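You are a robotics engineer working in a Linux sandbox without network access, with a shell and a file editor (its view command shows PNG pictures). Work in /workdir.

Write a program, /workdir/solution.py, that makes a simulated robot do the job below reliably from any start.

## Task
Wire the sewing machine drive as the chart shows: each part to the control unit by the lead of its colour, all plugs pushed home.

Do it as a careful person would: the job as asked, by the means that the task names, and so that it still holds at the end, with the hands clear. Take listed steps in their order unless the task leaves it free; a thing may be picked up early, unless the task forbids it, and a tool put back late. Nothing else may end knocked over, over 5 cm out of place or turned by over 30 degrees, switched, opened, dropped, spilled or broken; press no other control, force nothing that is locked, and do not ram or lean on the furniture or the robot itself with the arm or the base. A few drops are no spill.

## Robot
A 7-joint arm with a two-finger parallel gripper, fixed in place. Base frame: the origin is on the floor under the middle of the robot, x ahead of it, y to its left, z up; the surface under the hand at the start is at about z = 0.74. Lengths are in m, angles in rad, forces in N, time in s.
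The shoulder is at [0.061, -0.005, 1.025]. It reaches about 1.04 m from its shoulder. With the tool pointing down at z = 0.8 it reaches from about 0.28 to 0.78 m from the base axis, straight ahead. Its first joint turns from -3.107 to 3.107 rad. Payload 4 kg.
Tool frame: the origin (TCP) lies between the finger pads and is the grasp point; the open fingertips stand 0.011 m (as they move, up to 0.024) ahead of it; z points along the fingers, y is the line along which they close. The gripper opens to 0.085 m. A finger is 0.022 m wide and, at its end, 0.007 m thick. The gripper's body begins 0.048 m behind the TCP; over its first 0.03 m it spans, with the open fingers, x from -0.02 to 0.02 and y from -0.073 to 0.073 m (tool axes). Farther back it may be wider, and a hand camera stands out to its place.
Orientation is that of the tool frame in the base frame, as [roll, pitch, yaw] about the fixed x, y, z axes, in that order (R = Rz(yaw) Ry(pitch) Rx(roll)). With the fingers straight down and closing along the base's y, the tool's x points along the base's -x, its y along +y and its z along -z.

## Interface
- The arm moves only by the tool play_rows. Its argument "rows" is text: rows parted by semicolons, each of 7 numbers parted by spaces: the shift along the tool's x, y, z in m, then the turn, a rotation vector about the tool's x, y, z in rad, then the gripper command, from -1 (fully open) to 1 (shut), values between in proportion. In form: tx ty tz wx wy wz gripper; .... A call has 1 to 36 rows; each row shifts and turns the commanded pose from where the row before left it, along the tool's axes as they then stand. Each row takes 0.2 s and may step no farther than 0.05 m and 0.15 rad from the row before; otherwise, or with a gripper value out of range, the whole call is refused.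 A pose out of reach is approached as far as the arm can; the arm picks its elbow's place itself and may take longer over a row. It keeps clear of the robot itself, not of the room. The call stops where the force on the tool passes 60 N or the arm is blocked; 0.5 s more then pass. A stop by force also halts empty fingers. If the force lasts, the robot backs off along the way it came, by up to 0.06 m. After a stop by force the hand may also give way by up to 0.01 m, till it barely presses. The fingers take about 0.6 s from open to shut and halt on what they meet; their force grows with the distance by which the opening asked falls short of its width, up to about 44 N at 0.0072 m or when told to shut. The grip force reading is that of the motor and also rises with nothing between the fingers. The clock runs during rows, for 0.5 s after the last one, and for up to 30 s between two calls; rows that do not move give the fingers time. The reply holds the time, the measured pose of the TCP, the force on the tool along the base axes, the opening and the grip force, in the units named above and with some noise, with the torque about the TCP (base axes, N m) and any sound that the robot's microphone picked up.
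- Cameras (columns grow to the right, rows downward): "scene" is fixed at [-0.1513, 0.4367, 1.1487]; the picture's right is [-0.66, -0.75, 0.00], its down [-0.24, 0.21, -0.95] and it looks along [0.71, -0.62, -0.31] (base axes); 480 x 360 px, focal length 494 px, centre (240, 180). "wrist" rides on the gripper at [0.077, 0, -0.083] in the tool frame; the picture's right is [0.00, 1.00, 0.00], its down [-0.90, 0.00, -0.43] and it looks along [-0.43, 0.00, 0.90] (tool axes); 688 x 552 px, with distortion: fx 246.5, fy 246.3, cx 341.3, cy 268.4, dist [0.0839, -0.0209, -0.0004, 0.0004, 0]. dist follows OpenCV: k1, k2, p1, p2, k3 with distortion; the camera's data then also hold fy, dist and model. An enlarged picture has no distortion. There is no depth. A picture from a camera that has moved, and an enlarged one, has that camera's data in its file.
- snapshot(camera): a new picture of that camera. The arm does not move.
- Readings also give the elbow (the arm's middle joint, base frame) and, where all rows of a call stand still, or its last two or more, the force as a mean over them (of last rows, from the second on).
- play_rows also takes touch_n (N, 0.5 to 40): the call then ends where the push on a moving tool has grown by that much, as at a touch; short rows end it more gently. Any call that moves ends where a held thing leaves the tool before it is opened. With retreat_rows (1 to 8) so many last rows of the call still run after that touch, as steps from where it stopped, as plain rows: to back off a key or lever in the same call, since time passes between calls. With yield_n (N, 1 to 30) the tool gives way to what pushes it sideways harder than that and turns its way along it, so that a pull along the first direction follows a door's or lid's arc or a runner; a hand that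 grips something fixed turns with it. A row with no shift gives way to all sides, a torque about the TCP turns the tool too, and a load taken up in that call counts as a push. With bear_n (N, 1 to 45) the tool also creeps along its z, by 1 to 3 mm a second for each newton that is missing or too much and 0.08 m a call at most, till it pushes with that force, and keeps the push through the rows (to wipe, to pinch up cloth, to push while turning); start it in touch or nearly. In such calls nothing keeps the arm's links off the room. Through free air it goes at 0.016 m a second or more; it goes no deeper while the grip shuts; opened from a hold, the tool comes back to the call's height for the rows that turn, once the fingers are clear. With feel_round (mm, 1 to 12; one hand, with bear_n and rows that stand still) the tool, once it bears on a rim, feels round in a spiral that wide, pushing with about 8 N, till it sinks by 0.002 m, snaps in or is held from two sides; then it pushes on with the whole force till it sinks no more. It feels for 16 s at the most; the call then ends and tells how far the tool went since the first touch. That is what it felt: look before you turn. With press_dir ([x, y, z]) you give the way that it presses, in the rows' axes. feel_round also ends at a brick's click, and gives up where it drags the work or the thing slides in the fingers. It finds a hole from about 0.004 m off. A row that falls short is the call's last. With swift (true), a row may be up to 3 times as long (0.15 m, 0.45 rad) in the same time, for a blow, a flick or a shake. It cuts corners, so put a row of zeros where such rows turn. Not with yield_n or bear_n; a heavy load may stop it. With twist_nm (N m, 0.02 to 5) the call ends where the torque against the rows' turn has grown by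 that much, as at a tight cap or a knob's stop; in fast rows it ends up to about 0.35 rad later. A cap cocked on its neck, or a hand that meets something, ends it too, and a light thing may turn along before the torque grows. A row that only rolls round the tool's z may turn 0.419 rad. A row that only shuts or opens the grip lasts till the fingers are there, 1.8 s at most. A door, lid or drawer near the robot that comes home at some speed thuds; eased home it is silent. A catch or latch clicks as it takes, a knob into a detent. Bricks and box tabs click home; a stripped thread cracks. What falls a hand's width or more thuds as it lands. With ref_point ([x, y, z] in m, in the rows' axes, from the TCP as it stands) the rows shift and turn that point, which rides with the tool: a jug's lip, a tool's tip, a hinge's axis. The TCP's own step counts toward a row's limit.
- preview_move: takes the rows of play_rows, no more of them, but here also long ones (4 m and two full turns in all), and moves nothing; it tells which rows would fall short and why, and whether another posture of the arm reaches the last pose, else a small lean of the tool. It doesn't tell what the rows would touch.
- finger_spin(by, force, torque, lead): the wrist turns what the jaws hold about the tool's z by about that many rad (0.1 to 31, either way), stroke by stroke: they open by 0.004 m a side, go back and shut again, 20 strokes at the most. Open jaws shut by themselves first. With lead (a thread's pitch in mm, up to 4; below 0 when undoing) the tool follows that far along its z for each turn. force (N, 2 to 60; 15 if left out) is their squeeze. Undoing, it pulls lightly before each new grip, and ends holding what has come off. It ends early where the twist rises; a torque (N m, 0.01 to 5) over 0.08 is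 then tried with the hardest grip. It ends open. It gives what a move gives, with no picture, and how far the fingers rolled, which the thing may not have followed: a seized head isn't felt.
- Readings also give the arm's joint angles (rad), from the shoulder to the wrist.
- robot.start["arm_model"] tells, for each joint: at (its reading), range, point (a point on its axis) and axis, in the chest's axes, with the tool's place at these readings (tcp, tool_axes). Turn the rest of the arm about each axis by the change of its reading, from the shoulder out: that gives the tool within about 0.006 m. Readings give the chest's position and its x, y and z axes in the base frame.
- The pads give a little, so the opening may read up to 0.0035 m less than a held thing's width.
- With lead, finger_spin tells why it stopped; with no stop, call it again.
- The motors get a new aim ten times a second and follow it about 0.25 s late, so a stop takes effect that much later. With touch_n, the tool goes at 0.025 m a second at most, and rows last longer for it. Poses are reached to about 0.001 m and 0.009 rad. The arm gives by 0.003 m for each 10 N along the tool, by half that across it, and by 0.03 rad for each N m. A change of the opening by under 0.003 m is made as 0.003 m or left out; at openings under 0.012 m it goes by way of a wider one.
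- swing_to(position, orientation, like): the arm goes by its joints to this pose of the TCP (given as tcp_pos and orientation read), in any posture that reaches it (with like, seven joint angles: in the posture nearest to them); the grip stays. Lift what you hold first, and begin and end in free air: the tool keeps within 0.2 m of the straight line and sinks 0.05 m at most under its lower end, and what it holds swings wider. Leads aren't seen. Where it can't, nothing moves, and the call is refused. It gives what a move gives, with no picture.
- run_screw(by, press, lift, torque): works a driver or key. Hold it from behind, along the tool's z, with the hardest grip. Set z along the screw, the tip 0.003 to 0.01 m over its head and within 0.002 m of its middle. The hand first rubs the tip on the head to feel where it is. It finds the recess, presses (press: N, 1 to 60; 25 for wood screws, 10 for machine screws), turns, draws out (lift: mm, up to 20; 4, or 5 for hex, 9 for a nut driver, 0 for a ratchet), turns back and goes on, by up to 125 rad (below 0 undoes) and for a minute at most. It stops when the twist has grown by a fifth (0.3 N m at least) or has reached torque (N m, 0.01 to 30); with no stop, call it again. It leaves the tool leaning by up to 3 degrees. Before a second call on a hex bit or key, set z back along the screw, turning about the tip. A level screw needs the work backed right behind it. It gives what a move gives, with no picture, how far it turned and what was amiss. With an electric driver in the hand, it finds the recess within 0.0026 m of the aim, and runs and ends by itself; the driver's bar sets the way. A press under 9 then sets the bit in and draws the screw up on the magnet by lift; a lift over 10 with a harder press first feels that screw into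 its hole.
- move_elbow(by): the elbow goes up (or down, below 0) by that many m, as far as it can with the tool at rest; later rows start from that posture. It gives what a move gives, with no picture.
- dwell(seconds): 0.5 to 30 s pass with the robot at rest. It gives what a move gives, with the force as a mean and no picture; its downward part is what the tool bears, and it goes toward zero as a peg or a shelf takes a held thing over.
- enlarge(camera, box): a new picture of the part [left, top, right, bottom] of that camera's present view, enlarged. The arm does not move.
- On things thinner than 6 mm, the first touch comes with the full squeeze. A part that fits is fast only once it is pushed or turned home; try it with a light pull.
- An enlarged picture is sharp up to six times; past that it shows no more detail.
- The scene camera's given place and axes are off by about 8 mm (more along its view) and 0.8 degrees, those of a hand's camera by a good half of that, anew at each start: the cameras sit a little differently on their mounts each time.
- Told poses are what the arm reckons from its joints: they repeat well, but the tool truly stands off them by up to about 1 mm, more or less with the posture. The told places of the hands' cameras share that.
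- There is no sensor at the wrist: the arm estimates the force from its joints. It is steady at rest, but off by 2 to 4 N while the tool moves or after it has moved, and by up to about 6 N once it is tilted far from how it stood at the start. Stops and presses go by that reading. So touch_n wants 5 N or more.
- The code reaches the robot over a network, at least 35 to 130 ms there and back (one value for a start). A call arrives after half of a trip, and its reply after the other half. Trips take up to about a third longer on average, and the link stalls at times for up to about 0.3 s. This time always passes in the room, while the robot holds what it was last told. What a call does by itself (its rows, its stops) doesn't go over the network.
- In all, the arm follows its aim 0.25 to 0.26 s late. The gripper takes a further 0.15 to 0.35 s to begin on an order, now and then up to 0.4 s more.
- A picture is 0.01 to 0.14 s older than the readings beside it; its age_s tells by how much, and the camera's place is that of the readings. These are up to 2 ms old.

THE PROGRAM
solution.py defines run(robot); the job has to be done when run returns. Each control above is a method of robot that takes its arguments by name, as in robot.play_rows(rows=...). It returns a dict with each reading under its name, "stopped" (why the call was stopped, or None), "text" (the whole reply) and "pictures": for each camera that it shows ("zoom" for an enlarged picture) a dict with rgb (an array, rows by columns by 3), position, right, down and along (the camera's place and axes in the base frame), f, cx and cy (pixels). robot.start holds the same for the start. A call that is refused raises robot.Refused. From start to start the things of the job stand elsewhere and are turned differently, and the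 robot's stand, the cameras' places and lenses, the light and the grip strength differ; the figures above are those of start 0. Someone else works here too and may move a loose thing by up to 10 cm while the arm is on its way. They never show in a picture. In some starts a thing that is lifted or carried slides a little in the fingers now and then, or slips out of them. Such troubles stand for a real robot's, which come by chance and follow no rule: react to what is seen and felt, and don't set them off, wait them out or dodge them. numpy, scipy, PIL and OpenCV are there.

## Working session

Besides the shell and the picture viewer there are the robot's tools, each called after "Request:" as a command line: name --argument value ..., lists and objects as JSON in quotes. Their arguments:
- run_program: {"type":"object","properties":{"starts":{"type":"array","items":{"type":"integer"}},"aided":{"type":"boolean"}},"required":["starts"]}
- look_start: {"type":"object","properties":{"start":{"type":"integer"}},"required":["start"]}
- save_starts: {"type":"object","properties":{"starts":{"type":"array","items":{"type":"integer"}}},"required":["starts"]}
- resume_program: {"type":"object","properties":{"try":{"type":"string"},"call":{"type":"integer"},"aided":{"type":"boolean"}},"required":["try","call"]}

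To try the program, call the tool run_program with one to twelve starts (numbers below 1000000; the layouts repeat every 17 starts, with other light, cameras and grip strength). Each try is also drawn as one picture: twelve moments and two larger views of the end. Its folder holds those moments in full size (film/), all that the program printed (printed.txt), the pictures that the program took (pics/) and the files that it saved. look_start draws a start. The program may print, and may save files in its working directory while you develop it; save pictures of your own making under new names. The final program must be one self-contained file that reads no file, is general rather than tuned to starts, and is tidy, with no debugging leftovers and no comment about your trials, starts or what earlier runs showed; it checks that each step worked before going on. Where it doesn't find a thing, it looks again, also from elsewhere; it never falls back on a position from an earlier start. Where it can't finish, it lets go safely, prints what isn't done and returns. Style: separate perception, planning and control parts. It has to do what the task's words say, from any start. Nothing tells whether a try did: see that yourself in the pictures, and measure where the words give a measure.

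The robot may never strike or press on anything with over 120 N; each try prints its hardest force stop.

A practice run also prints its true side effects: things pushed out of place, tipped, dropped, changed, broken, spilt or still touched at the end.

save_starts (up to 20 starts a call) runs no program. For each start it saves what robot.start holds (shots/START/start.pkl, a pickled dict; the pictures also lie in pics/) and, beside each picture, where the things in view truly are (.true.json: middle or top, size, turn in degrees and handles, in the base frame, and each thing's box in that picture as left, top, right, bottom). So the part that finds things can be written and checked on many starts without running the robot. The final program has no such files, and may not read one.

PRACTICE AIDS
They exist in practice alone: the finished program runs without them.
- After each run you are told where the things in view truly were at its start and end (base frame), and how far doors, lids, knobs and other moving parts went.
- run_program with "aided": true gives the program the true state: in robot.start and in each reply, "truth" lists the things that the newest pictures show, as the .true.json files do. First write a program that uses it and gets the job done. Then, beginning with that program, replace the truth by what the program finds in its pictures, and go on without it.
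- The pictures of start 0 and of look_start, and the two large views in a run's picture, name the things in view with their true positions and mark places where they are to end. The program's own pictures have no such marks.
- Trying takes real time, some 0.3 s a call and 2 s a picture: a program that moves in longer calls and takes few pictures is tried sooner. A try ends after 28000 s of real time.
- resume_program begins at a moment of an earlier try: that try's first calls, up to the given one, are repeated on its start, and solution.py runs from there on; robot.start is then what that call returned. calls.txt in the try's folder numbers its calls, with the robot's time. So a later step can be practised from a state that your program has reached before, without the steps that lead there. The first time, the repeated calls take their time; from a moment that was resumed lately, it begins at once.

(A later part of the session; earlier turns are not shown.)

View /workdir/dev/m1.png

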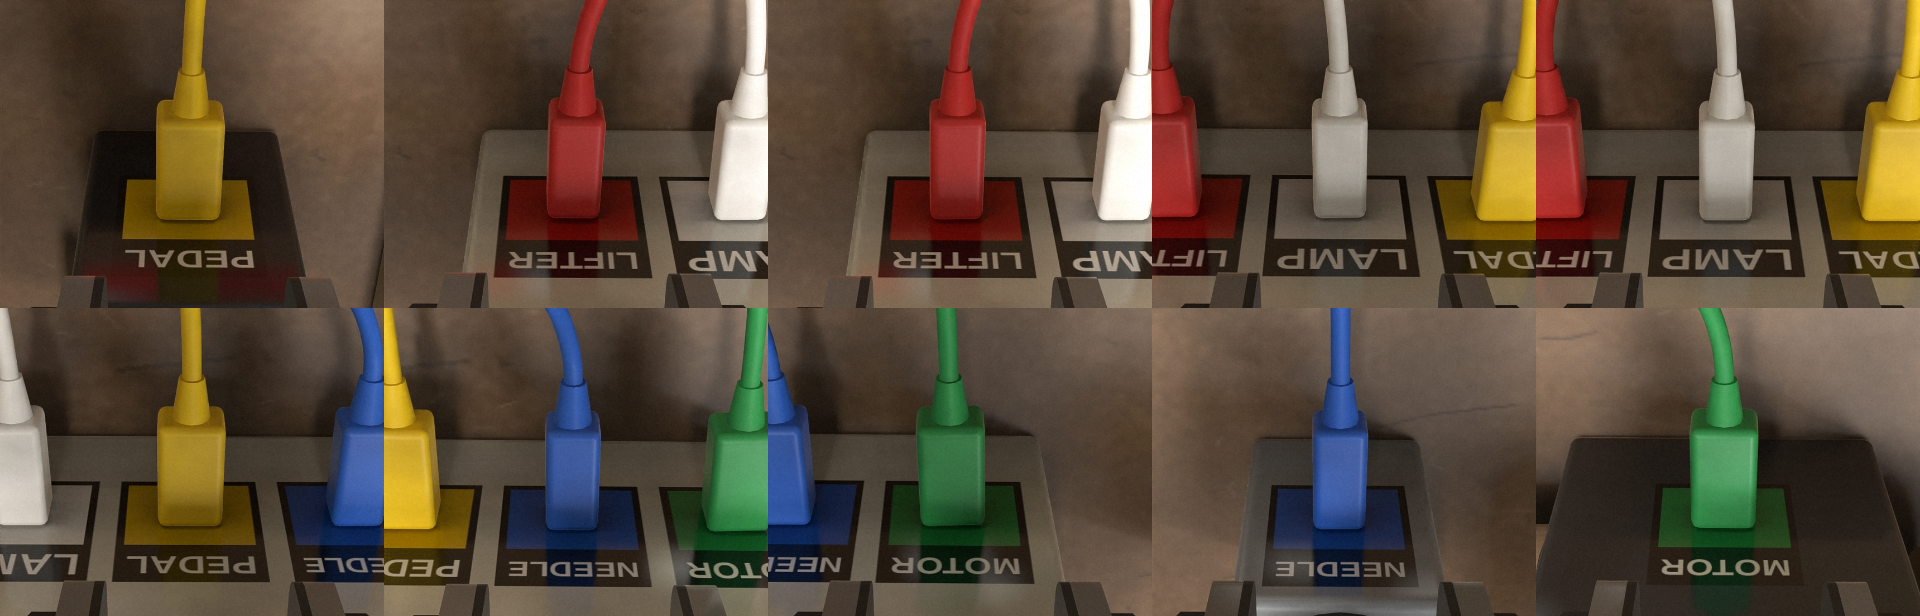

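Request:
run_program --starts '[112,113,114,115,116,123,124,128,129,130,134,135]'

```text
start 112: the program ran to its end; ended at 1215 s after 638 calls; force stops 0; side effects: none; picture: runs/047_start112/film.png
truly, at the start (base frame, m): green lead middle [0.709, 0.079, 0.743]; green plug middle [0.58, 0.137, 0.746], turned 57.0 degrees; green plug middle [0.605, 0.175, 0.746], turned 57.0 degrees; blue lead middle [0.518, 0.076, 0.743]; blue plug middle [0.478, 0.212, 0.746], turned 7.0 degrees; blue plug middle [0.523, 0.218, 0.746], turned 7.0 degrees; yellow lead middle [0.192, 0.511, 0.744]; yellow plug middle [0.248, 0.381, 0.746], turned -148.0 degrees; yellow plug middle [0.285, 0.405, 0.746], turned -146.0 degrees; white lead middle [0.244, 0.554, 0.744]; white plug middle [0.361, 0.47, 0.746], turned -116.0 degrees; white plug middle [0.373, 0.515, 0.746], turned -123.0 degrees; red lead middle [0.648, 0.15, 0.747]; red plug middle [0.558, 0.253, 0.746], turned 34.0 degrees; red plug middle [0.596, 0.279, 0.746], turned 34.0 degrees
truly, at the end (base frame, m): green lead middle [0.414, 0.431, 0.764]; green plug middle [0.322, 0.611, 0.782], turned -43.0 degrees; green plug middle [0.5, 0.434, 0.782], turned -44.0 degrees; blue lead middle [0.38, 0.363, 0.762]; blue plug middle [0.428, 0.506, 0.782], turned -45.0 degrees; blue plug middle [0.529, 0.405, 0.782], turned -45.0 degrees; yellow lead middle [0.575, 0.282, 0.772]; yellow plug middle [0.683, 0.251, 0.782], turned -45.0 degrees; yellow plug middle [0.559, 0.375, 0.782], turned -45.0 degrees; white lead middle [0.634, 0.23, 0.775]; white plug middle [0.815, 0.116, 0.781], turned -47.0 degrees; white plug middle [0.587, 0.345, 0.782], turned -47.0 degrees; red lead middle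 [0.596, 0.155, 0.754]; red plug middle [0.617, 0.314, 0.781], turned -45.0 degrees; red plug middle [0.752, 0.18, 0.782], turned -45.0 degrees; wiring chart middle [0.716, 0.615, 0.873], turned -47.0 degrees
All ten plugs are home.

start 113: the program ran to its end; ended at 2658 s after 1372 calls; force stops 0; side effects: none; picture: runs/047_start113/film.png
truly, at the start (base frame, m): green lead middle [0.679, -0.014, 0.743]; green plug middle [0.601, 0.104, 0.747], turned 24.0 degrees; green plug middle [0.64, 0.121, 0.746], turned 26.0 degrees; blue lead middle [0.531, 0.177, 0.743]; blue plug middle [0.407, 0.198, 0.746], turned 72.0 degrees; blue plug middle [0.422, 0.241, 0.746], turned 72.0 degrees; yellow lead middle [0.359, 0.335, 0.743]; yellow plug middle [0.484, 0.268, 0.746], turned -108.0 degrees; yellow plug middle [0.499, 0.312, 0.746], turned -108.0 degrees; white lead middle [0.381, 0.504, 0.743]; white plug middle [0.474, 0.41, 0.746], turned -141.0 degrees; white plug middle [0.502, 0.428, 0.746], turned -145.0 degrees; red lead middle [0.668, 0.149, 0.743]; red plug middle [0.565, 0.243, 0.746], turned 38.0 degrees; red plug middle [0.601, 0.271, 0.746], turned 38.0 degrees
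truly, at the end (base frame, m): green lead middle [0.366, 0.434, 0.762]; green plug middle [0.298, 0.518, 0.758], turned 101.0 degrees; green plug middle [0.534, 0.399, 0.782], turned -47.0 degrees; blue lead middle [0.408, 0.349, 0.759]; blue plug middle [0.463, 0.471, 0.782], turned -45.0 degrees; blue plug middle [0.565, 0.37, 0.782], turned -45.0 degrees; yellow lead middle [0.654, 0.238, 0.766]; yellow plug middle [0.718, 0.216, 0.782], turned -45.0 degrees; yellow plug middle [0.594, 0.34, 0.782], turned -44.0 degrees; white lead middle [0.658, 0.117, 0.76]; white plug middle [0.851, 0.081, 0.782], turned -47.0 degrees; white plug middle [0.623, 0.309, 0.782], turned -44.0 degrees; red lead middle [0.635, 0.139, 0.758]; red plug middle [0.787, 0.144, 0.782], turned -47.0 degrees; red plug middle [0.652, 0.279, 0.781], turned -45.0 degrees; wiring chart middle [0.813, 0.515, 0.873], turned -48.0 degrees
Setback: something is in the fingers' way
Setback: something is in the fingers' way
Setback: the plug isn't in the fingers as it should be
Setback: the fingers closed to 0.0 mm
Setback: stopped in row 9: the force on the tool changed by as much as was asked
Setback: something is in the fingers' way
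Setback: the plug isn't in the fingers as it should be
Not home: green at the part

start 114: the program ran to its end; ended at 1272 s after 671 calls; force stops 0; side effects: none; picture: runs/047_start114/film.png
truly, at the start (base frame, m): green lead middle [0.432, -0.32, 0.743]; green plug middle [0.4, -0.18, 0.746], turned 7.0 degrees; green plug middle [0.419, -0.186, 0.746], turned 16.0 degrees; blue lead middle [0.281, -0.334, 0.742]; blue plug middle [0.304, -0.194, 0.746], turned -19.0 degrees; blue plug middle [0.348, -0.208, 0.746], turned -19.0 degrees; yellow lead middle [0.432, 0.045, 0.743]; yellow plug middle [0.356, -0.074, 0.746], turned 160.0 degrees; yellow plug middle [0.398, -0.094, 0.746], turned 156.0 degrees; white lead middle [0.432, 0.139, 0.745]; white plug middle [0.482, 0.01, 0.747], turned -148.0 degrees; white plug middle [0.517, 0.026, 0.747], turned -153.0 degrees; red lead middle [0.498, -0.227, 0.743]; red plug middle [0.503, -0.09, 0.746], turned -6.0 degrees; red plug middle [0.549, -0.094, 0.746], turned -14.0 degrees
truly, at the end (base frame, m): green lead middle [0.445, 0.107, 0.761]; green plug middle [0.56, 0.255, 0.782], turned 90.0 degrees; green plug middle [0.56, 0.004, 0.782], turned 90.0 degrees; blue lead middle [0.425, 0.034, 0.761]; blue plug middle [0.561, 0.105, 0.782], turned -90.0 degrees; blue plug middle [0.561, -0.038, 0.782], turned -90.0 degrees; yellow lead middle [0.429, -0.17, 0.76]; yellow plug middle [0.56, -0.255, 0.782], turned -91.0 degrees; yellow plug middle [0.56, -0.08, 0.782], turned -90.0 degrees; white lead middle [0.479, -0.284, 0.764]; white plug middle [0.559, -0.445, 0.782], turned -90.0 degrees; white plug middle [0.559, -0.122, 0.782], turned -90.0 degrees; red lead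 middle [0.455, -0.265, 0.759]; red plug middle [0.559, -0.164, 0.782], turned -90.0 degrees; red plug middle [0.559, -0.355, 0.782], turned -91.0 degrees; wiring chart middle [0.842, -0.077, 0.873], turned -84.0 degrees
Setback: the plug isn't in its socket
All ten plugs are home.

start 115: the program ran to its end; ended at 2052 s after 1186 calls; force stops 0; side effects: none; picture: runs/047_start115/film.png
truly, at the start (base frame, m): green lead middle [0.688, 0.05, 0.743]; green plug middle [0.55, 0.083, 0.746], turned 67.0 degrees; green plug middle [0.568, 0.126, 0.746], turned 67.0 degrees; blue lead middle [0.565, 0.05, 0.743]; blue plug middle [0.464, 0.151, 0.746], turned 36.0 degrees; blue plug middle [0.501, 0.177, 0.746], turned 36.0 degrees; yellow lead middle [0.297, 0.288, 0.743]; yellow plug middle [0.41, 0.203, 0.746], turned -117.0 degrees; yellow plug middle [0.431, 0.244, 0.746], turned -117.0 degrees; white lead middle [0.237, 0.472, 0.743]; white plug middle [0.366, 0.419, 0.746], turned -103.0 degrees; white plug middle [0.376, 0.464, 0.746], turned -103.0 degrees; red lead middle [0.591, 0.205, 0.743]; red plug middle [0.47, 0.275, 0.746], turned 50.0 degrees; red plug middle [0.499, 0.31, 0.746], turned 50.0 degrees; wiring chart middle [0.653, 0.606, 0.873], turned -45.0 degrees
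truly, at the end (base frame, m): green lead middle [0.339, 0.419, 0.76]; green plug middle [0.287, 0.577, 0.782], turned -44.0 degrees; green plug middle [0.464, 0.399, 0.782], turned -44.0 degrees; blue lead middle [0.355, 0.344, 0.76]; blue plug middle [0.393, 0.471, 0.782], turned -45.0 degrees; blue plug middle [0.494, 0.37, 0.782], turned -45.0 degrees; yellow lead middle [0.602, 0.109, 0.772]; yellow plug middle [0.647, 0.216, 0.782], turned -47.0 degrees; yellow plug middle [0.647, 0.093, 0.763], turned 59.0 degrees; white lead middle [0.588, 0.133, 0.759]; white plug middle [0.78, 0.081, 0.782], turned -45.0 degrees; white plug middle [0.552, 0.309, 0.782], turned -45.0 degrees; red lead middle [0.58, 0.128, 0.765]; red plug middle [0.582, 0.279, 0.782], turned -44.0 degrees; red plug middle [0.717, 0.144, 0.782], turned -45.0 degrees; wiring chart middle [0.653, 0.606, 0.873], turned -45.0 degrees
Setback: no free stretch of the lead is in sight
Setback: no free stretch of the lead is in sight
Setback: no way to grip the cable
Setback: no way to grip the cable
Setback: no way to grip the cable
Setback: no way to grip the cable
Setback: no way to grip the cable
Setback: no way to grip the cable
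Setback: no way to grip the cable
Setback: no way to grip the cable
Setback: no way to grip the cable
Setback: no way to grip the cable
Setback: no way to grip the cable
Setback: no way to grip the cable
Setback: no way to grip the cable
Setback: no way to grip the cable
Setback: no way to grip the cable
Setback: no way to grip the cable
Setback: no way to grip the cable
Not home: yellow at the unit

start 116: the program ran to its end; ended at 1556 s after 810 calls; force stops 1, the hardest at 61 N; side effects: none; picture: runs/047_start116/film.png
truly, at the start (base frame, m): green lead middle [0.639, -0.009, 0.743]; green plug middle [0.532, 0.083, 0.746], turned 40.0 degrees; green plug middle [0.567, 0.113, 0.746], turned 40.0 degrees; blue lead middle [0.481, 0.045, 0.743]; blue plug middle [0.383, 0.148, 0.746], turned 34.0 degrees; blue plug middle [0.421, 0.174, 0.746], turned 34.0 degrees; yellow lead middle [0.328, 0.354, 0.743]; yellow plug middle [0.419, 0.244, 0.746], turned -131.0 degrees; yellow plug middle [0.449, 0.279, 0.746], turned -131.0 degrees; white lead middle [0.322, 0.501, 0.743]; white plug middle [0.41, 0.391, 0.746], turned -132.0 degrees; white plug middle [0.44, 0.426, 0.746], turned -132.0 degrees; red lead middle [0.599, 0.122, 0.743]; red plug middle [0.514, 0.237, 0.746], turned 7.0 degrees; red plug middle [0.559, 0.242, 0.746], turned 7.0 degrees
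truly, at the end (base frame, m): green lead middle [0.38, 0.398, 0.759]; green plug middle [0.286, 0.577, 0.781], turned -45.0 degrees; green plug middle [0.464, 0.398, 0.782], turned -43.0 degrees; blue lead middle [0.348, 0.324, 0.765]; blue plug middle [0.393, 0.471, 0.782], turned -45.0 degrees; blue plug middle [0.494, 0.37, 0.782], turned -45.0 degrees; yellow lead middle [0.524, 0.179, 0.775]; yellow plug middle [0.523, 0.34, 0.782], turned -45.0 degrees; yellow plug middle [0.647, 0.216, 0.782], turned 135.0 degrees; white lead middle [0.587, 0.187, 0.773]; white plug middle [0.779, 0.081, 0.782], turned -48.0 degrees; white plug middle [0.552, 0.308, 0.781], turned -44.0 degrees; red lead middle [0.545, 0.205, 0.764]; red plug middle [0.581, 0.279, 0.781], turned -46.0 degrees; red plug middle [0.716, 0.145, 0.782], turned -47.0 degrees; wiring chart middle [0.657, 0.57, 0.873], turned -35.0 degrees
Setback: stopped in row 2: the held thing left the tool
Setback: the plug isn't in the fingers as it should be
All ten plugs are home.

start 123: the program ran to its end; ended at 1837 s after 976 calls; force stops 0; side effects: none; picture: runs/047_start123/film.png
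truly, at the start (base frame, m): green lead middle [0.637, 0.114, 0.745]; green plug middle [0.514, 0.187, 0.747], turned 50.0 degrees; green plug middle [0.533, 0.198, 0.751], turned 65.0 degrees; blue lead middle [0.585, 0.022, 0.743]; blue plug middle [0.468, 0.102, 0.746], turned 46.0 degrees; blue plug middle [0.5, 0.135, 0.746], turned 46.0 degrees; yellow lead middle [0.327, 0.313, 0.743]; yellow plug middle [0.406, 0.196, 0.746], turned -136.0 degrees; yellow plug middle [0.44, 0.228, 0.746], turned -136.0 degrees; white lead middle [0.354, 0.441, 0.743]; white plug middle [0.46, 0.349, 0.746], turned -121.0 degrees; white plug middle [0.484, 0.389, 0.746], turned -121.0 degrees; red lead middle [0.58, 0.166, 0.743]; red plug middle [0.496, 0.28, 0.746], turned 26.0 degrees; red plug middle [0.539, 0.297, 0.746], turned 31.0 degrees
truly, at the end (base frame, m): green lead middle [0.396, 0.497, 0.772]; green plug middle [0.499, 0.435, 0.782], turned 134.0 degrees; green plug middle [0.322, 0.612, 0.782], turned 135.0 degrees; blue lead middle [0.383, 0.368, 0.764]; blue plug middle [0.428, 0.506, 0.782], turned -45.0 degrees; blue plug middle [0.53, 0.405, 0.782], turned -36.0 degrees; yellow lead middle [0.518, 0.232, 0.763]; yellow plug middle [0.682, 0.251, 0.782], turned -46.0 degrees; yellow plug middle [0.559, 0.375, 0.782], turned -45.0 degrees; white lead middle [0.621, 0.197, 0.779]; white plug middle [0.587, 0.344, 0.782], turned -45.0 degrees; white plug middle [0.815, 0.116, 0.781], turned -47.0 degrees; red lead middle [0.628, 0.155, 0.77]; red plug middle [0.752, 0.179, 0.782], turned 10.0 degrees; red plug middle [0.617, 0.314, 0.782], turned 135.0 degrees; wiring chart middle [0.713, 0.6, 0.873], turned -40.0 degrees
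Setback: the plug didn't find its socket
Setback: stopped in row 7: the force on the tool changed by as much as was asked
Setback: the fingers closed to 19.2 mm
Setback: the fingers closed to 18.5 mm
Setback: the fingers closed to 23.5 mm
Setback: the fingers closed to 23.5 mm
Setback: the fingers closed to 7.7 mm
Setback: no way to grip the cable
Setback: something is in the fingers' way
Setback: the plug isn't in the fingers as it should be
All ten plugs are home.

start 124: the program ran to its end; ended at 1270 s after 684 calls; force stops 0; side effects: none; picture: runs/047_start124/film.png
truly, at the start (base frame, m): green lead middle [0.646, 0.095, 0.744]; green plug middle [0.532, 0.175, 0.746], turned 46.0 degrees; green plug middle [0.559, 0.209, 0.746], turned 45.0 degrees; blue lead middle [0.551, 0.103, 0.743]; blue plug middle [0.421, 0.163, 0.746], turned 58.0 degrees; blue plug middle [0.447, 0.197, 0.746], turned 50.0 degrees; yellow lead middle [0.34, 0.475, 0.743]; yellow plug middle [0.388, 0.342, 0.746], turned -151.0 degrees; yellow plug middle [0.428, 0.364, 0.746], turned -151.0 degrees; white lead middle [0.322, 0.598, 0.743]; white plug middle [0.38, 0.488, 0.746], turned -168.0 degrees; white plug middle [0.425, 0.498, 0.746], turned -168.0 degrees; red lead middle [0.593, 0.32, 0.743]; red plug middle [0.479, 0.389, 0.746], turned 61.0 degrees; red plug middle [0.501, 0.429, 0.746], turned 61.0 degrees
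truly, at the end (base frame, m): green lead middle [0.373, 0.468, 0.76]; green plug middle [0.287, 0.647, 0.782], turned -43.0 degrees; green plug middle [0.464, 0.47, 0.782], turned -44.0 degrees; blue lead middle [0.357, 0.389, 0.757]; blue plug middle [0.393, 0.542, 0.782], turned -45.0 degrees; blue plug middle [0.494, 0.441, 0.782], turned -45.0 degrees; yellow lead middle [0.489, 0.331, 0.763]; yellow plug middle [0.523, 0.411, 0.782], turned -45.0 degrees; yellow plug middle [0.647, 0.287, 0.782], turned -46.0 degrees; white lead middle [0.638, 0.222, 0.792]; white plug middle [0.781, 0.151, 0.782], turned -44.0 degrees; white plug middle [0.552, 0.379, 0.782], turned -43.0 degrees; red lead middle [0.56, 0.291, 0.768]; red plug middle [0.581, 0.35, 0.782], turned -48.0 degrees; red plug middle [0.716, 0.215, 0.782], turned -47.0 degrees
Setback: something is in the fingers' way
Setback: stopped in row 8: the force on the tool changed by as much as was asked
All ten plugs are home.

start 128: the program ran to its end; ended at 1406 s after 773 calls; force stops 0; side effects: none; picture: runs/047_start128/film.png
truly, at the start (base frame, m): green lead middle [0.617, 0.043, 0.743]; green plug middle [0.544, 0.164, 0.746], turned 22.0 degrees; green plug middle [0.587, 0.181, 0.746], turned 22.0 degrees; blue lead middle [0.583, 0.16, 0.745]; blue plug middle [0.466, 0.234, 0.746], turned 51.0 degrees; blue plug middle [0.495, 0.27, 0.746], turned 51.0 degrees; yellow lead middle [0.333, 0.426, 0.744]; yellow plug middle [0.4, 0.301, 0.746], turned -144.0 degrees; yellow plug middle [0.435, 0.33, 0.746], turned -138.0 degrees; white lead middle [0.306, 0.52, 0.744]; white plug middle [0.421, 0.444, 0.746], turned -115.0 degrees; white plug middle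 [0.442, 0.482, 0.746], turned -114.0 degrees; red lead middle [0.65, 0.218, 0.743]; red plug middle [0.542, 0.306, 0.746], turned 41.0 degrees; red plug middle [0.577, 0.336, 0.746], turned 41.0 degrees
truly, at the end (base frame, m): green lead middle [0.369, 0.463, 0.761]; green plug middle [0.287, 0.647, 0.782], turned -43.0 degrees; green plug middle [0.464, 0.47, 0.782], turned -44.0 degrees; blue lead middle [0.446, 0.388, 0.761]; blue plug middle [0.393, 0.541, 0.782], turned -44.0 degrees; blue plug middle [0.494, 0.44, 0.782], turned -45.0 degrees; yellow lead middle [0.495, 0.303, 0.772]; yellow plug middle [0.647, 0.287, 0.782], turned -45.0 degrees; yellow plug middle [0.523, 0.411, 0.782], turned -45.0 degrees; white lead middle [0.592, 0.243, 0.768]; white plug middle [0.78, 0.152, 0.782], turned 132.0 degrees; white plug middle [0.552, 0.38, 0.782], turned 135.0 degrees; red lead middle [0.545, 0.272, 0.763]; red plug middle [0.581, 0.35, 0.782], turned -48.0 degrees; red plug middle [0.716, 0.215, 0.782], turned -46.0 degrees; wiring chart middle [0.692, 0.644, 0.873], turned -47.0 degrees
Setback: stopped in row 4: the force on the tool changed by as much as was asked
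Setback: something is in the fingers' way
Setback: the plug isn't in its socket
All ten plugs are home.

start 129: the program ran to its end; ended at 1244 s after 602 calls; force stops 0; side effects: none; picture: runs/047_start129/film.png
truly, at the start (base frame, m): green lead middle [0.709, 0.079, 0.743]; green plug middle [0.58, 0.137, 0.746], turned 57.0 degrees; green plug middle [0.605, 0.175, 0.746], turned 57.0 degrees; blue lead middle [0.518, 0.076, 0.743]; blue plug middle [0.478, 0.212, 0.746], turned 7.0 degrees; blue plug middle [0.523, 0.218, 0.746], turned 7.0 degrees; yellow lead middle [0.192, 0.511, 0.744]; yellow plug middle [0.248, 0.381, 0.746], turned -148.0 degrees; yellow plug middle [0.285, 0.405, 0.746], turned -146.0 degrees; white lead middle [0.244, 0.554, 0.744]; white plug middle [0.361, 0.47, 0.746], turned -116.0 degrees; white plug middle [0.373, 0.515, 0.746], turned -123.0 degrees; red lead middle [0.648, 0.15, 0.747]; red plug middle [0.558, 0.253, 0.746], turned 34.0 degrees; red plug middle [0.596, 0.279, 0.746], turned 34.0 degrees
truly, at the end (base frame, m): green lead middle [0.36, 0.473, 0.763]; green plug middle [0.322, 0.612, 0.782], turned -45.0 degrees; green plug middle [0.499, 0.435, 0.782], turned -47.0 degrees; blue lead middle [0.38, 0.364, 0.76]; blue plug middle [0.428, 0.506, 0.782], turned -45.0 degrees; blue plug middle [0.529, 0.405, 0.782], turned -45.0 degrees; yellow lead middle [0.565, 0.242, 0.774]; yellow plug middle [0.683, 0.251, 0.782], turned -45.0 degrees; yellow plug middle [0.559, 0.375, 0.782], turned -44.0 degrees; white lead middle [0.62, 0.165, 0.757]; white plug middle [0.815, 0.116, 0.782], turned -46.0 degrees; white plug middle [0.588, 0.344, 0.782], turned -43.0 degrees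; red lead middle [0.618, 0.18, 0.761]; red plug middle [0.617, 0.314, 0.782], turned 137.0 degrees; red plug middle [0.752, 0.18, 0.782], turned -45.0 degrees; wiring chart middle [0.716, 0.615, 0.873], turned -47.0 degrees
Setback: something is in the fingers' way
All ten plugs are home.

start 130: the program ran to its end; ended at 1311 s after 742 calls; force stops 0; side effects: none; picture: runs/047_start130/film.png
truly, at the start (base frame, m): green lead middle [0.679, -0.014, 0.743]; green plug middle [0.601, 0.104, 0.747], turned 24.0 degrees; green plug middle [0.64, 0.121, 0.746], turned 26.0 degrees; blue lead middle [0.531, 0.177, 0.743]; blue plug middle [0.407, 0.198, 0.746], turned 72.0 degrees; blue plug middle [0.422, 0.241, 0.746], turned 72.0 degrees; yellow lead middle [0.359, 0.335, 0.743]; yellow plug middle [0.484, 0.268, 0.746], turned -108.0 degrees; yellow plug middle [0.499, 0.312, 0.746], turned -108.0 degrees; white lead middle [0.381, 0.504, 0.743]; white plug middle [0.474, 0.41, 0.746], turned -141.0 degrees; white plug middle [0.502, 0.428, 0.746], turned -145.0 degrees; red lead middle [0.668, 0.149, 0.743]; red plug middle [0.565, 0.243, 0.746], turned 38.0 degrees; red plug middle [0.601, 0.271, 0.746], turned 38.0 degrees
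truly, at the end (base frame, m): green lead middle [0.454, 0.397, 0.78]; green plug middle [0.535, 0.399, 0.782], turned -44.0 degrees; green plug middle [0.357, 0.577, 0.782], turned -44.0 degrees; blue lead middle [0.429, 0.332, 0.755]; blue plug middle [0.464, 0.471, 0.782], turned -45.0 degrees; blue plug middle [0.565, 0.37, 0.782], turned -45.0 degrees; yellow lead middle [0.564, 0.251, 0.797]; yellow plug middle [0.718, 0.216, 0.782], turned -46.0 degrees; yellow plug middle [0.594, 0.34, 0.782], turned -45.0 degrees; white lead middle [0.656, 0.18, 0.777]; white plug middle [0.851, 0.081, 0.782], turned -47.0 degrees; white plug middle [0.622, 0.309, 0.782], turned -47.0 degrees; red lead middle [0.624, 0.214, 0.774]; red plug middle [0.786, 0.145, 0.782], turned -48.0 degrees; red plug middle [0.652, 0.279, 0.782], turned -45.0 degrees; wiring chart middle [0.813, 0.515, 0.873], turned -48.0 degrees
Setback: something is in the fingers' way
Setback: something is in the fingers' way
Setback: the fingers closed to 4.4 mm
Setback: stopped in row 7: the force on the tool changed by as much as was asked
All ten plugs are home.

start 134: the program ran to its end; ended at 1038 s after 545 calls; force stops 0; side effects: none; picture: runs/047_start134/film.png
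truly, at the start (base frame, m): green lead middle [0.507, 0.175, 0.743]; green plug middle [0.398, 0.265, 0.746], turned 41.0 degrees; green plug middle [0.432, 0.296, 0.746], turned 41.0 degrees; blue lead middle [0.531, 0.034, 0.743]; blue plug middle [0.417, 0.119, 0.746], turned 44.0 degrees; blue plug middle [0.45, 0.151, 0.746], turned 44.0 degrees; yellow lead middle [0.119, 0.537, 0.743]; yellow plug middle [0.178, 0.408, 0.746], turned -147.0 degrees; yellow plug middle [0.213, 0.432, 0.746], turned -145.0 degrees; white lead middle [0.185, 0.556, 0.744]; white plug middle [0.291, 0.468, 0.746], turned -121.0 degrees; white plug middle [0.314, 0.501, 0.746], turned -117.0 degrees; red lead middle [0.593, 0.249, 0.743]; red plug middle [0.477, 0.313, 0.746], turned 64.0 degrees; red plug middle [0.497, 0.355, 0.746], turned 64.0 degrees
truly, at the end (base frame, m): green lead middle [0.341, 0.439, 0.78]; green plug middle [0.251, 0.612, 0.782], turned -44.0 degrees; green plug middle [0.429, 0.434, 0.782], turned -43.0 degrees; blue lead middle [0.398, 0.361, 0.765]; blue plug middle [0.358, 0.506, 0.782], turned -44.0 degrees; blue plug middle [0.459, 0.405, 0.782], turned -45.0 degrees; yellow lead middle [0.457, 0.218, 0.764]; yellow plug middle [0.612, 0.252, 0.782], turned -46.0 degrees; yellow plug middle [0.488, 0.375, 0.782], turned -45.0 degrees; white lead middle [0.553, 0.228, 0.778]; white plug middle [0.745, 0.116, 0.782], turned -46.0 degrees; white plug middle [0.516, 0.345, 0.782], turned -48.0 degrees; red lead middle [0.516, 0.166, 0.758]; red plug middle [0.546, 0.315, 0.782], turned -45.0 degrees; red plug middle [0.681, 0.18, 0.782], turned -45.0 degrees; wiring chart middle [0.662, 0.613, 0.873], turned -39.0 degrees
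Setback: out of reach
All ten plugs are home.

start 135: the program ran to its end; ended at 1330 s after 698 calls; force stops 0; side effects: none; picture: runs/047_start135/film.png
truly, at the start (base frame, m): green lead middle [0.655, 0.119, 0.743]; green plug middle [0.559, 0.223, 0.746], turned 33.0 degrees; green plug middle [0.597, 0.248, 0.746], turned 33.0 degrees; blue lead middle [0.534, 0.147, 0.743]; blue plug middle [0.407, 0.179, 0.746], turned 85.0 degrees; blue plug middle [0.412, 0.225, 0.746], turned 85.0 degrees; yellow lead middle [0.298, 0.424, 0.743]; yellow plug middle [0.358, 0.295, 0.746], turned -146.0 degrees; yellow plug middle [0.396, 0.322, 0.746], turned -146.0 degrees; white lead middle [0.286, 0.549, 0.743]; white plug middle [0.399, 0.475, 0.746], turned -113.0 degrees; white plug middle [0.421, 0.503, 0.746], turned -114.0 degrees; red lead middle [0.601, 0.212, 0.744]; red plug middle [0.498, 0.3, 0.746], turned 43.0 degrees; red plug middle [0.531, 0.331, 0.746], turned 43.0 degrees
truly, at the end (base frame, m): green lead middle [0.264, 0.501, 0.758]; green plug middle [0.251, 0.682, 0.782], turned -44.0 degrees; green plug middle [0.429, 0.506, 0.782], turned -45.0 degrees; blue lead middle [0.298, 0.451, 0.76]; blue plug middle [0.358, 0.577, 0.782], turned -45.0 degrees; blue plug middle [0.459, 0.476, 0.782], turned -45.0 degrees; yellow lead middle [0.458, 0.289, 0.76]; yellow plug middle [0.611, 0.322, 0.782], turned -46.0 degrees; yellow plug middle [0.488, 0.446, 0.782], turned -45.0 degrees; white lead middle [0.555, 0.224, 0.762]; white plug middle [0.745, 0.187, 0.782], turned -46.0 degrees; white plug middle [0.517, 0.415, 0.782], turned -44.0 degrees; red lead middle [0.506, 0.256, 0.758]; red plug middle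 [0.546, 0.385, 0.782], turned -45.0 degrees; red plug middle [0.681, 0.25, 0.782], turned -46.0 degrees; wiring chart middle [0.694, 0.645, 0.873], turned -38.0 degrees
Setback: the plug isn't in the fingers as it should be
All ten plugs are home.
```

```bash
cd /workdir; for s in 113 115; do ls runs/047_start$s/pics | grep -c png; done; python - <<'E'
import glob,cv2,numpy as np,re
def key(f): return int(re.findall(r'(\d+)_',f.split('/')[-1])[0])
for s,name,lo,hi in ((115,'m1',-34,-22),(113,'m2',-28,-16)):
    fs=sorted(glob.glob(f'/workdir/runs/047_start{s}/pics/*zoom*.png'),key=key)[lo:hi]
    ims=[]
    for f in fs:
        im=cv2.resize(cv2.imread(f),(400,320)); cv2.putText(im,str(key(f)),(5,20),0,0.7,(0,255,255),2); ims.append(im)
    cv2.imwrite(f'/workdir/dev/{name}.png',np.vstack([np.hstack(ims[i:i+4]) for i in (0,4,8)]))
E
```

```text
325
321
```

View /workdir/dev/m1.png

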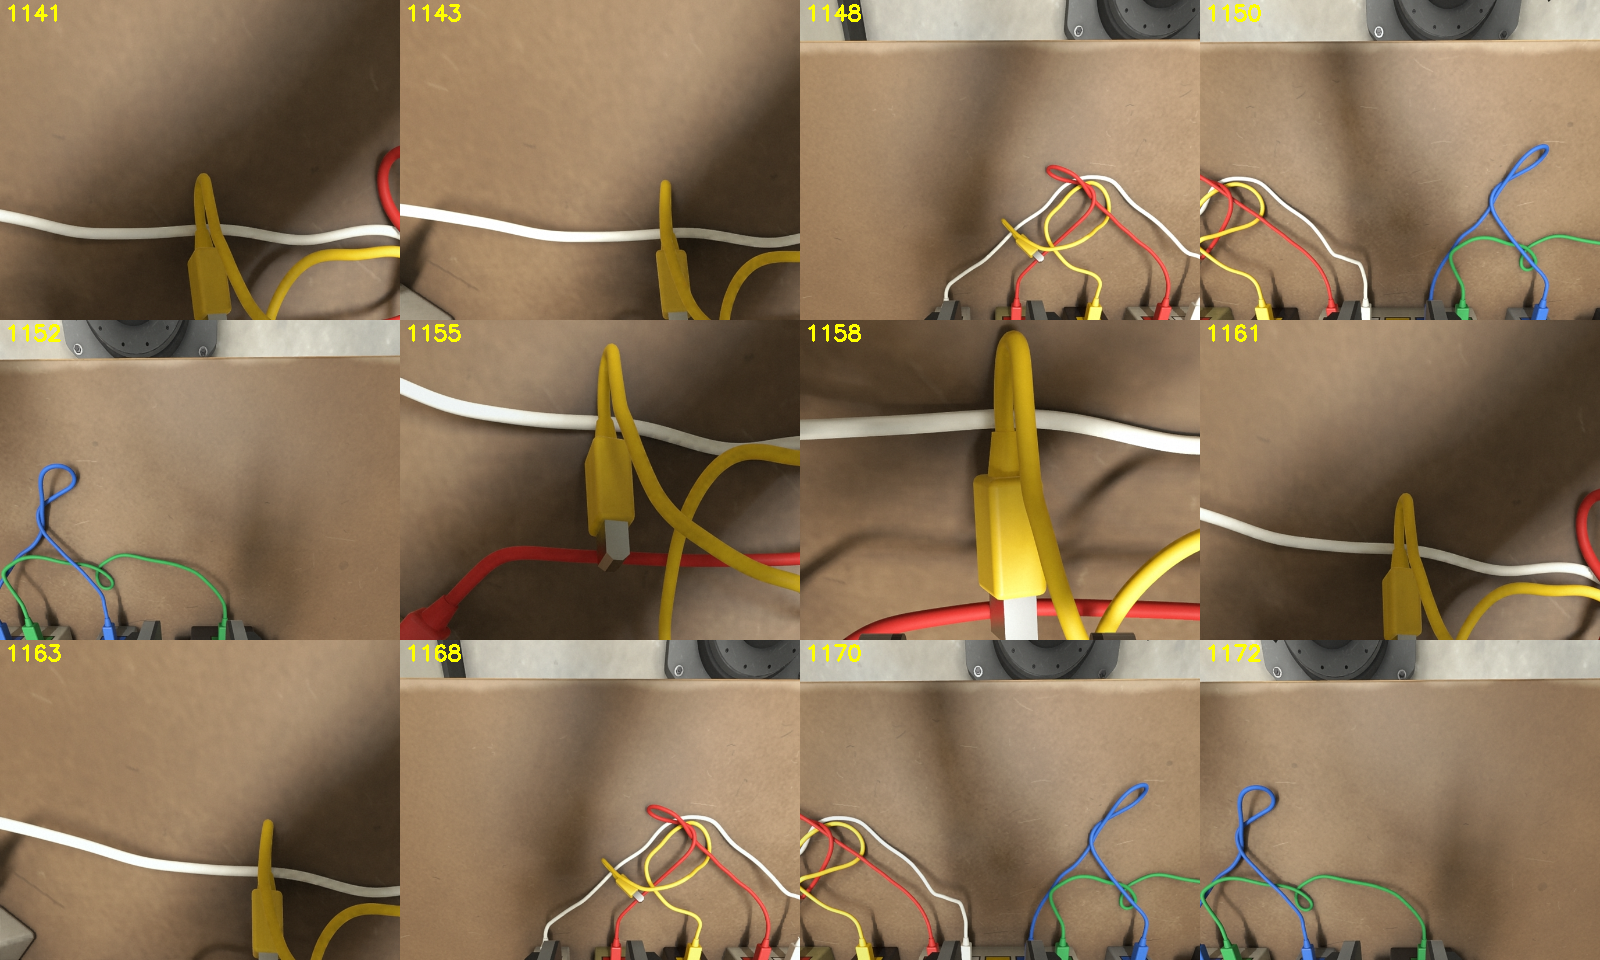

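View /workdir/dev/m2.png

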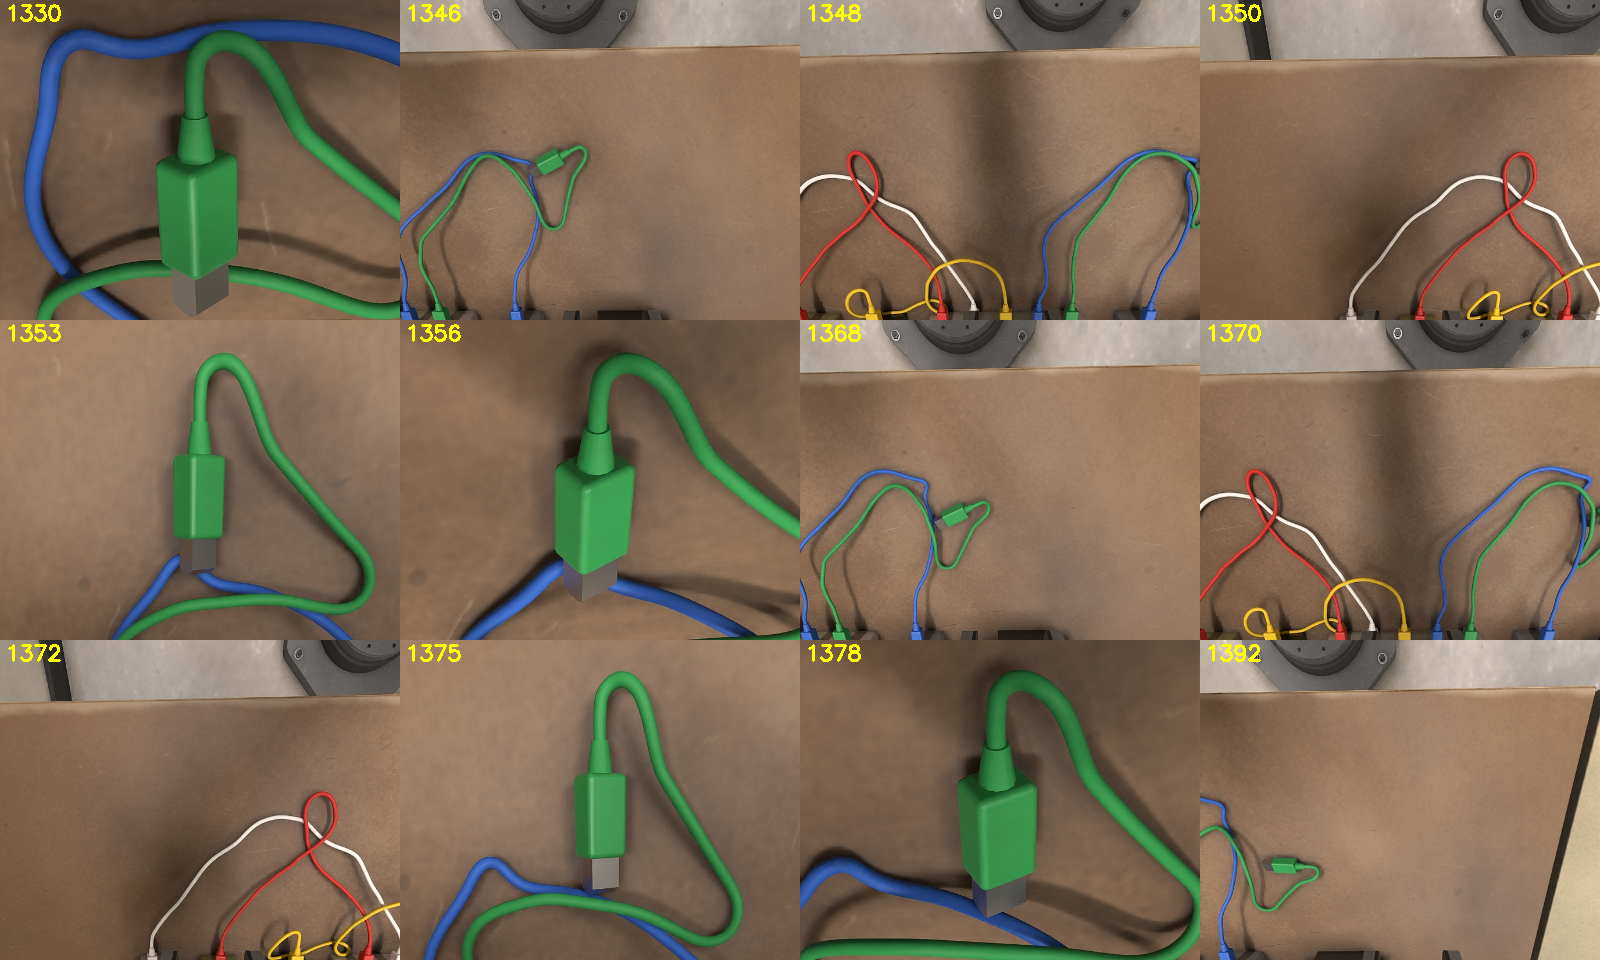

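```bash
cd /workdir; cat dev/replay.py; head -c 900 runs/047_start113/pics/$(ls runs/047_start113/pics | grep zoom.json | head -1); echo; ls runs/047_start113/pics | sort -n | grep png | head -32 | tr '\n' ' '; cat src/b1_view.py | sed -n 8,45p; cat dev/brief.py | head -30
```

```text
import sys,glob,json,pickle,cv2,numpy as np,types
sys.path.insert(0,'/workdir/dev')
from mont import mont
np.set_printoptions(suppress=True,linewidth=220,precision=4)
S=types.ModuleType('S');sys.modules['S']=S
exec(compile(''.join(open(f).read() for f in sorted(glob.glob('/workdir/src/[a-z]*.py'))),'S','exec'),S.__dict__)
def pic(f):
    d=json.load(open(f[:-4]+'.json'));d['rgb']=cv2.imread(f)[:,:,::-1];return d
def zooms(run): return sorted(glob.glob(f'/workdir/runs/{run}/pics/*zoom.png'),key=lambda f:int(f.split('/')[-1].split('_')[0]))
def rowof(run):
    m,r,ex=pickle.load(open(f'/workdir/runs/{run}/row.pkl','rb'));return m,S.Pose(*r),{k:S.Pose(*v) for k,v in ex.items()}
def truth(st):
    T={}
    for c in('wrist','scene'):
        for t in json.load(open(f'/workdir/shots/{st}/pics/000_{c}.true.json'))['things']:
            if 'plug' in t['name']: T[(t['name'].split()[0],tuple(t['centre']))]=t['yaw']+90
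    return T
def draw(im,v,colour,plug,col=(255,255,0)):
    pts,_=S.outline(v,colour,plug)
    for p in v.project(plug.to_parent(pts)): cv2.circle(im,tuple(np.round(p).astype(int)),1,col,-1)
def bgr(v): return np.ascontiguousarray(v.rgb[:,:,::-1].astype(np.uint8))
{"position": [0.331, 0.0549, 1.1038], "right": [-0.2026, 0.9792, -0.0042], "down": [0.6341, 0.1344, 0.7616], "along": [0.7464, 0.1516, -0.6481], "f": 440.1, "cx": 574.2, "cy": 386.5, "age_s": 0.039}
000_scene.png 000_wrist.png 009_zoom.png 010_zoom.png 013_zoom.png 017_zoom.png 020_zoom.png 023_zoom.png 027_zoom.png 030_zoom.png 033_zoom.png 037_zoom.png 040_zoom.png 044_zoom.png 047_zoom.png 049_zoom.png 051_zoom.png 054_zoom.png 056_zoom.png 058_zoom.png 060_zoom.png 063_zoom.png 065_zoom.png 067_zoom.png 071_zoom.png 074_zoom.png 076_zoom.png 080_zoom.png 084_zoom.png 088_zoom.png 091_zoom.png 109_zoom.png 

class View:
    """An undistorted picture and the pose of its camera, corrected by the camera's mount error."""

    def __init__(self, picture, mount):
        self.rgb = np.asarray(picture["rgb"], np.float32)
        self.focal = picture["f"]
        self.centre = np.array([picture["cx"], picture["cy"]])
        axes = np.array([picture["right"], picture["down"], picture["along"]]).T
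        self.told = Pose(np.array(picture["position"]), Rotation.from_matrix(axes).as_matrix())
        self.camera = self.told.nudged(mount)

    def project(self, points):
        local = self.camera.to_local(points)
        return local[..., :2] / np.maximum(local[..., 2:], 1e-3) * self.focal + self.centre

    def on_plane(self, pixels, origin, normal):
        flat = (np.asarray(pixels) - self.centre) / self.focal
        rays = np.concatenate([flat, np.ones_like(flat[..., :1])], -1) @ self.camera.R.T
        return self.camera.p + rays * ((origin - self.camera.p) @ normal / (rays @ normal))[..., None]

    def shows(self, points):
        pixels = self.project(points)
        return np.all((pixels > 2) & (pixels < np.array(self.rgb.shape[1::-1]) - 3), axis=-1)

    def sample(self, points, layer=None):
        return read_pixels(self.rgb if layer is None else layer, self.project(points))

    @cached_property
    def bare(self):
        """Where the picture shows the brown table top."""
        hue, saturation, value = hsv(self.rgb)
        brown = (hue > 14) & (hue < 40) & (saturation > 0.12) & (value > 20)
        return (brown & (saturation > 0.55 * np.median(np.append(saturation[brown], 0.3)))).astype(np.float32)

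    @cached_property
    def leads(self):
import sys,re
# one line for each step; plain successes are cut short
for run in sys.argv[1:]:
    print('==',run); steps=[]; cur=None; pic=0; mp=-1
    for l in open(f'/workdir/runs/{run}/log.txt'):
        l=re.sub(r' +',' ',l.strip())
        m=re.match(r'\[pic (\d+)',l)
        if m: pic=int(m.group(1)); continue
        m=re.match(r'map (\d+)',l)
        if m: mp=int(m.group(1)); continue
        if l.startswith('STEP'):
            k=re.findall(r"'(\w+)'",l); cur=['m%d p%d %s-%s'%(mp,pic+1,k[0],k[1][0])]; steps.append(cur); continue
        if cur is None or l.startswith(('survey','order')): continue
        if l.startswith('measure'):
            s=max(map(float,re.search(r'\[(.*?)\]',l).group(1).split()))
            if s<0.5: cur.append('meas%.2f'%s)
        elif l.startswith('grasp'):
            m=re.match(r'grasp cost (\d+) direct (\w)',l); cur.append(('g' if m.group(2)=='T' else 'IND')+m.group(1))
        elif l.startswith('held'):
            m=re.match(r'held ([\d.]+).*slide (\S+) side \S+ pitch (\S+)',l)
            if float(m.group(1))<0.4 or abs(float(m.group(2)))>2.7 or abs(float(m.group(3)))>6: cur.append('[p%d]held%s,%s,%s'%(pic,*m.groups()))
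        elif l.startswith('push '): cur.append('F%s'%max([int(x.split(':')[1]) for x in l.split('/')[0].split()[1:]] or [0]))
        elif l.startswith('pushed'): cur[-1]+='s'*('SNAP' in l)
        elif l.startswith('behind'): cur.append('B%.1f%s'%(float(l.split()[1])*1000,'s'*('SNAP' in l)))
        elif l.startswith(('touch','width')): pass
        elif l.startswith('feel'): cur.append('feel')
        elif l.startswith('gap'):
            m=re.match(r'gap 0 ([\d.]+) \[ ?(\S+)',l); cur.append('%.1f'%-float(m.group(2))+('?' if float(m.group(1))<0.45 else ''))
        elif l.startswith('RESULT'): cur.append('|')
        elif l.startswith('stop:'):
```

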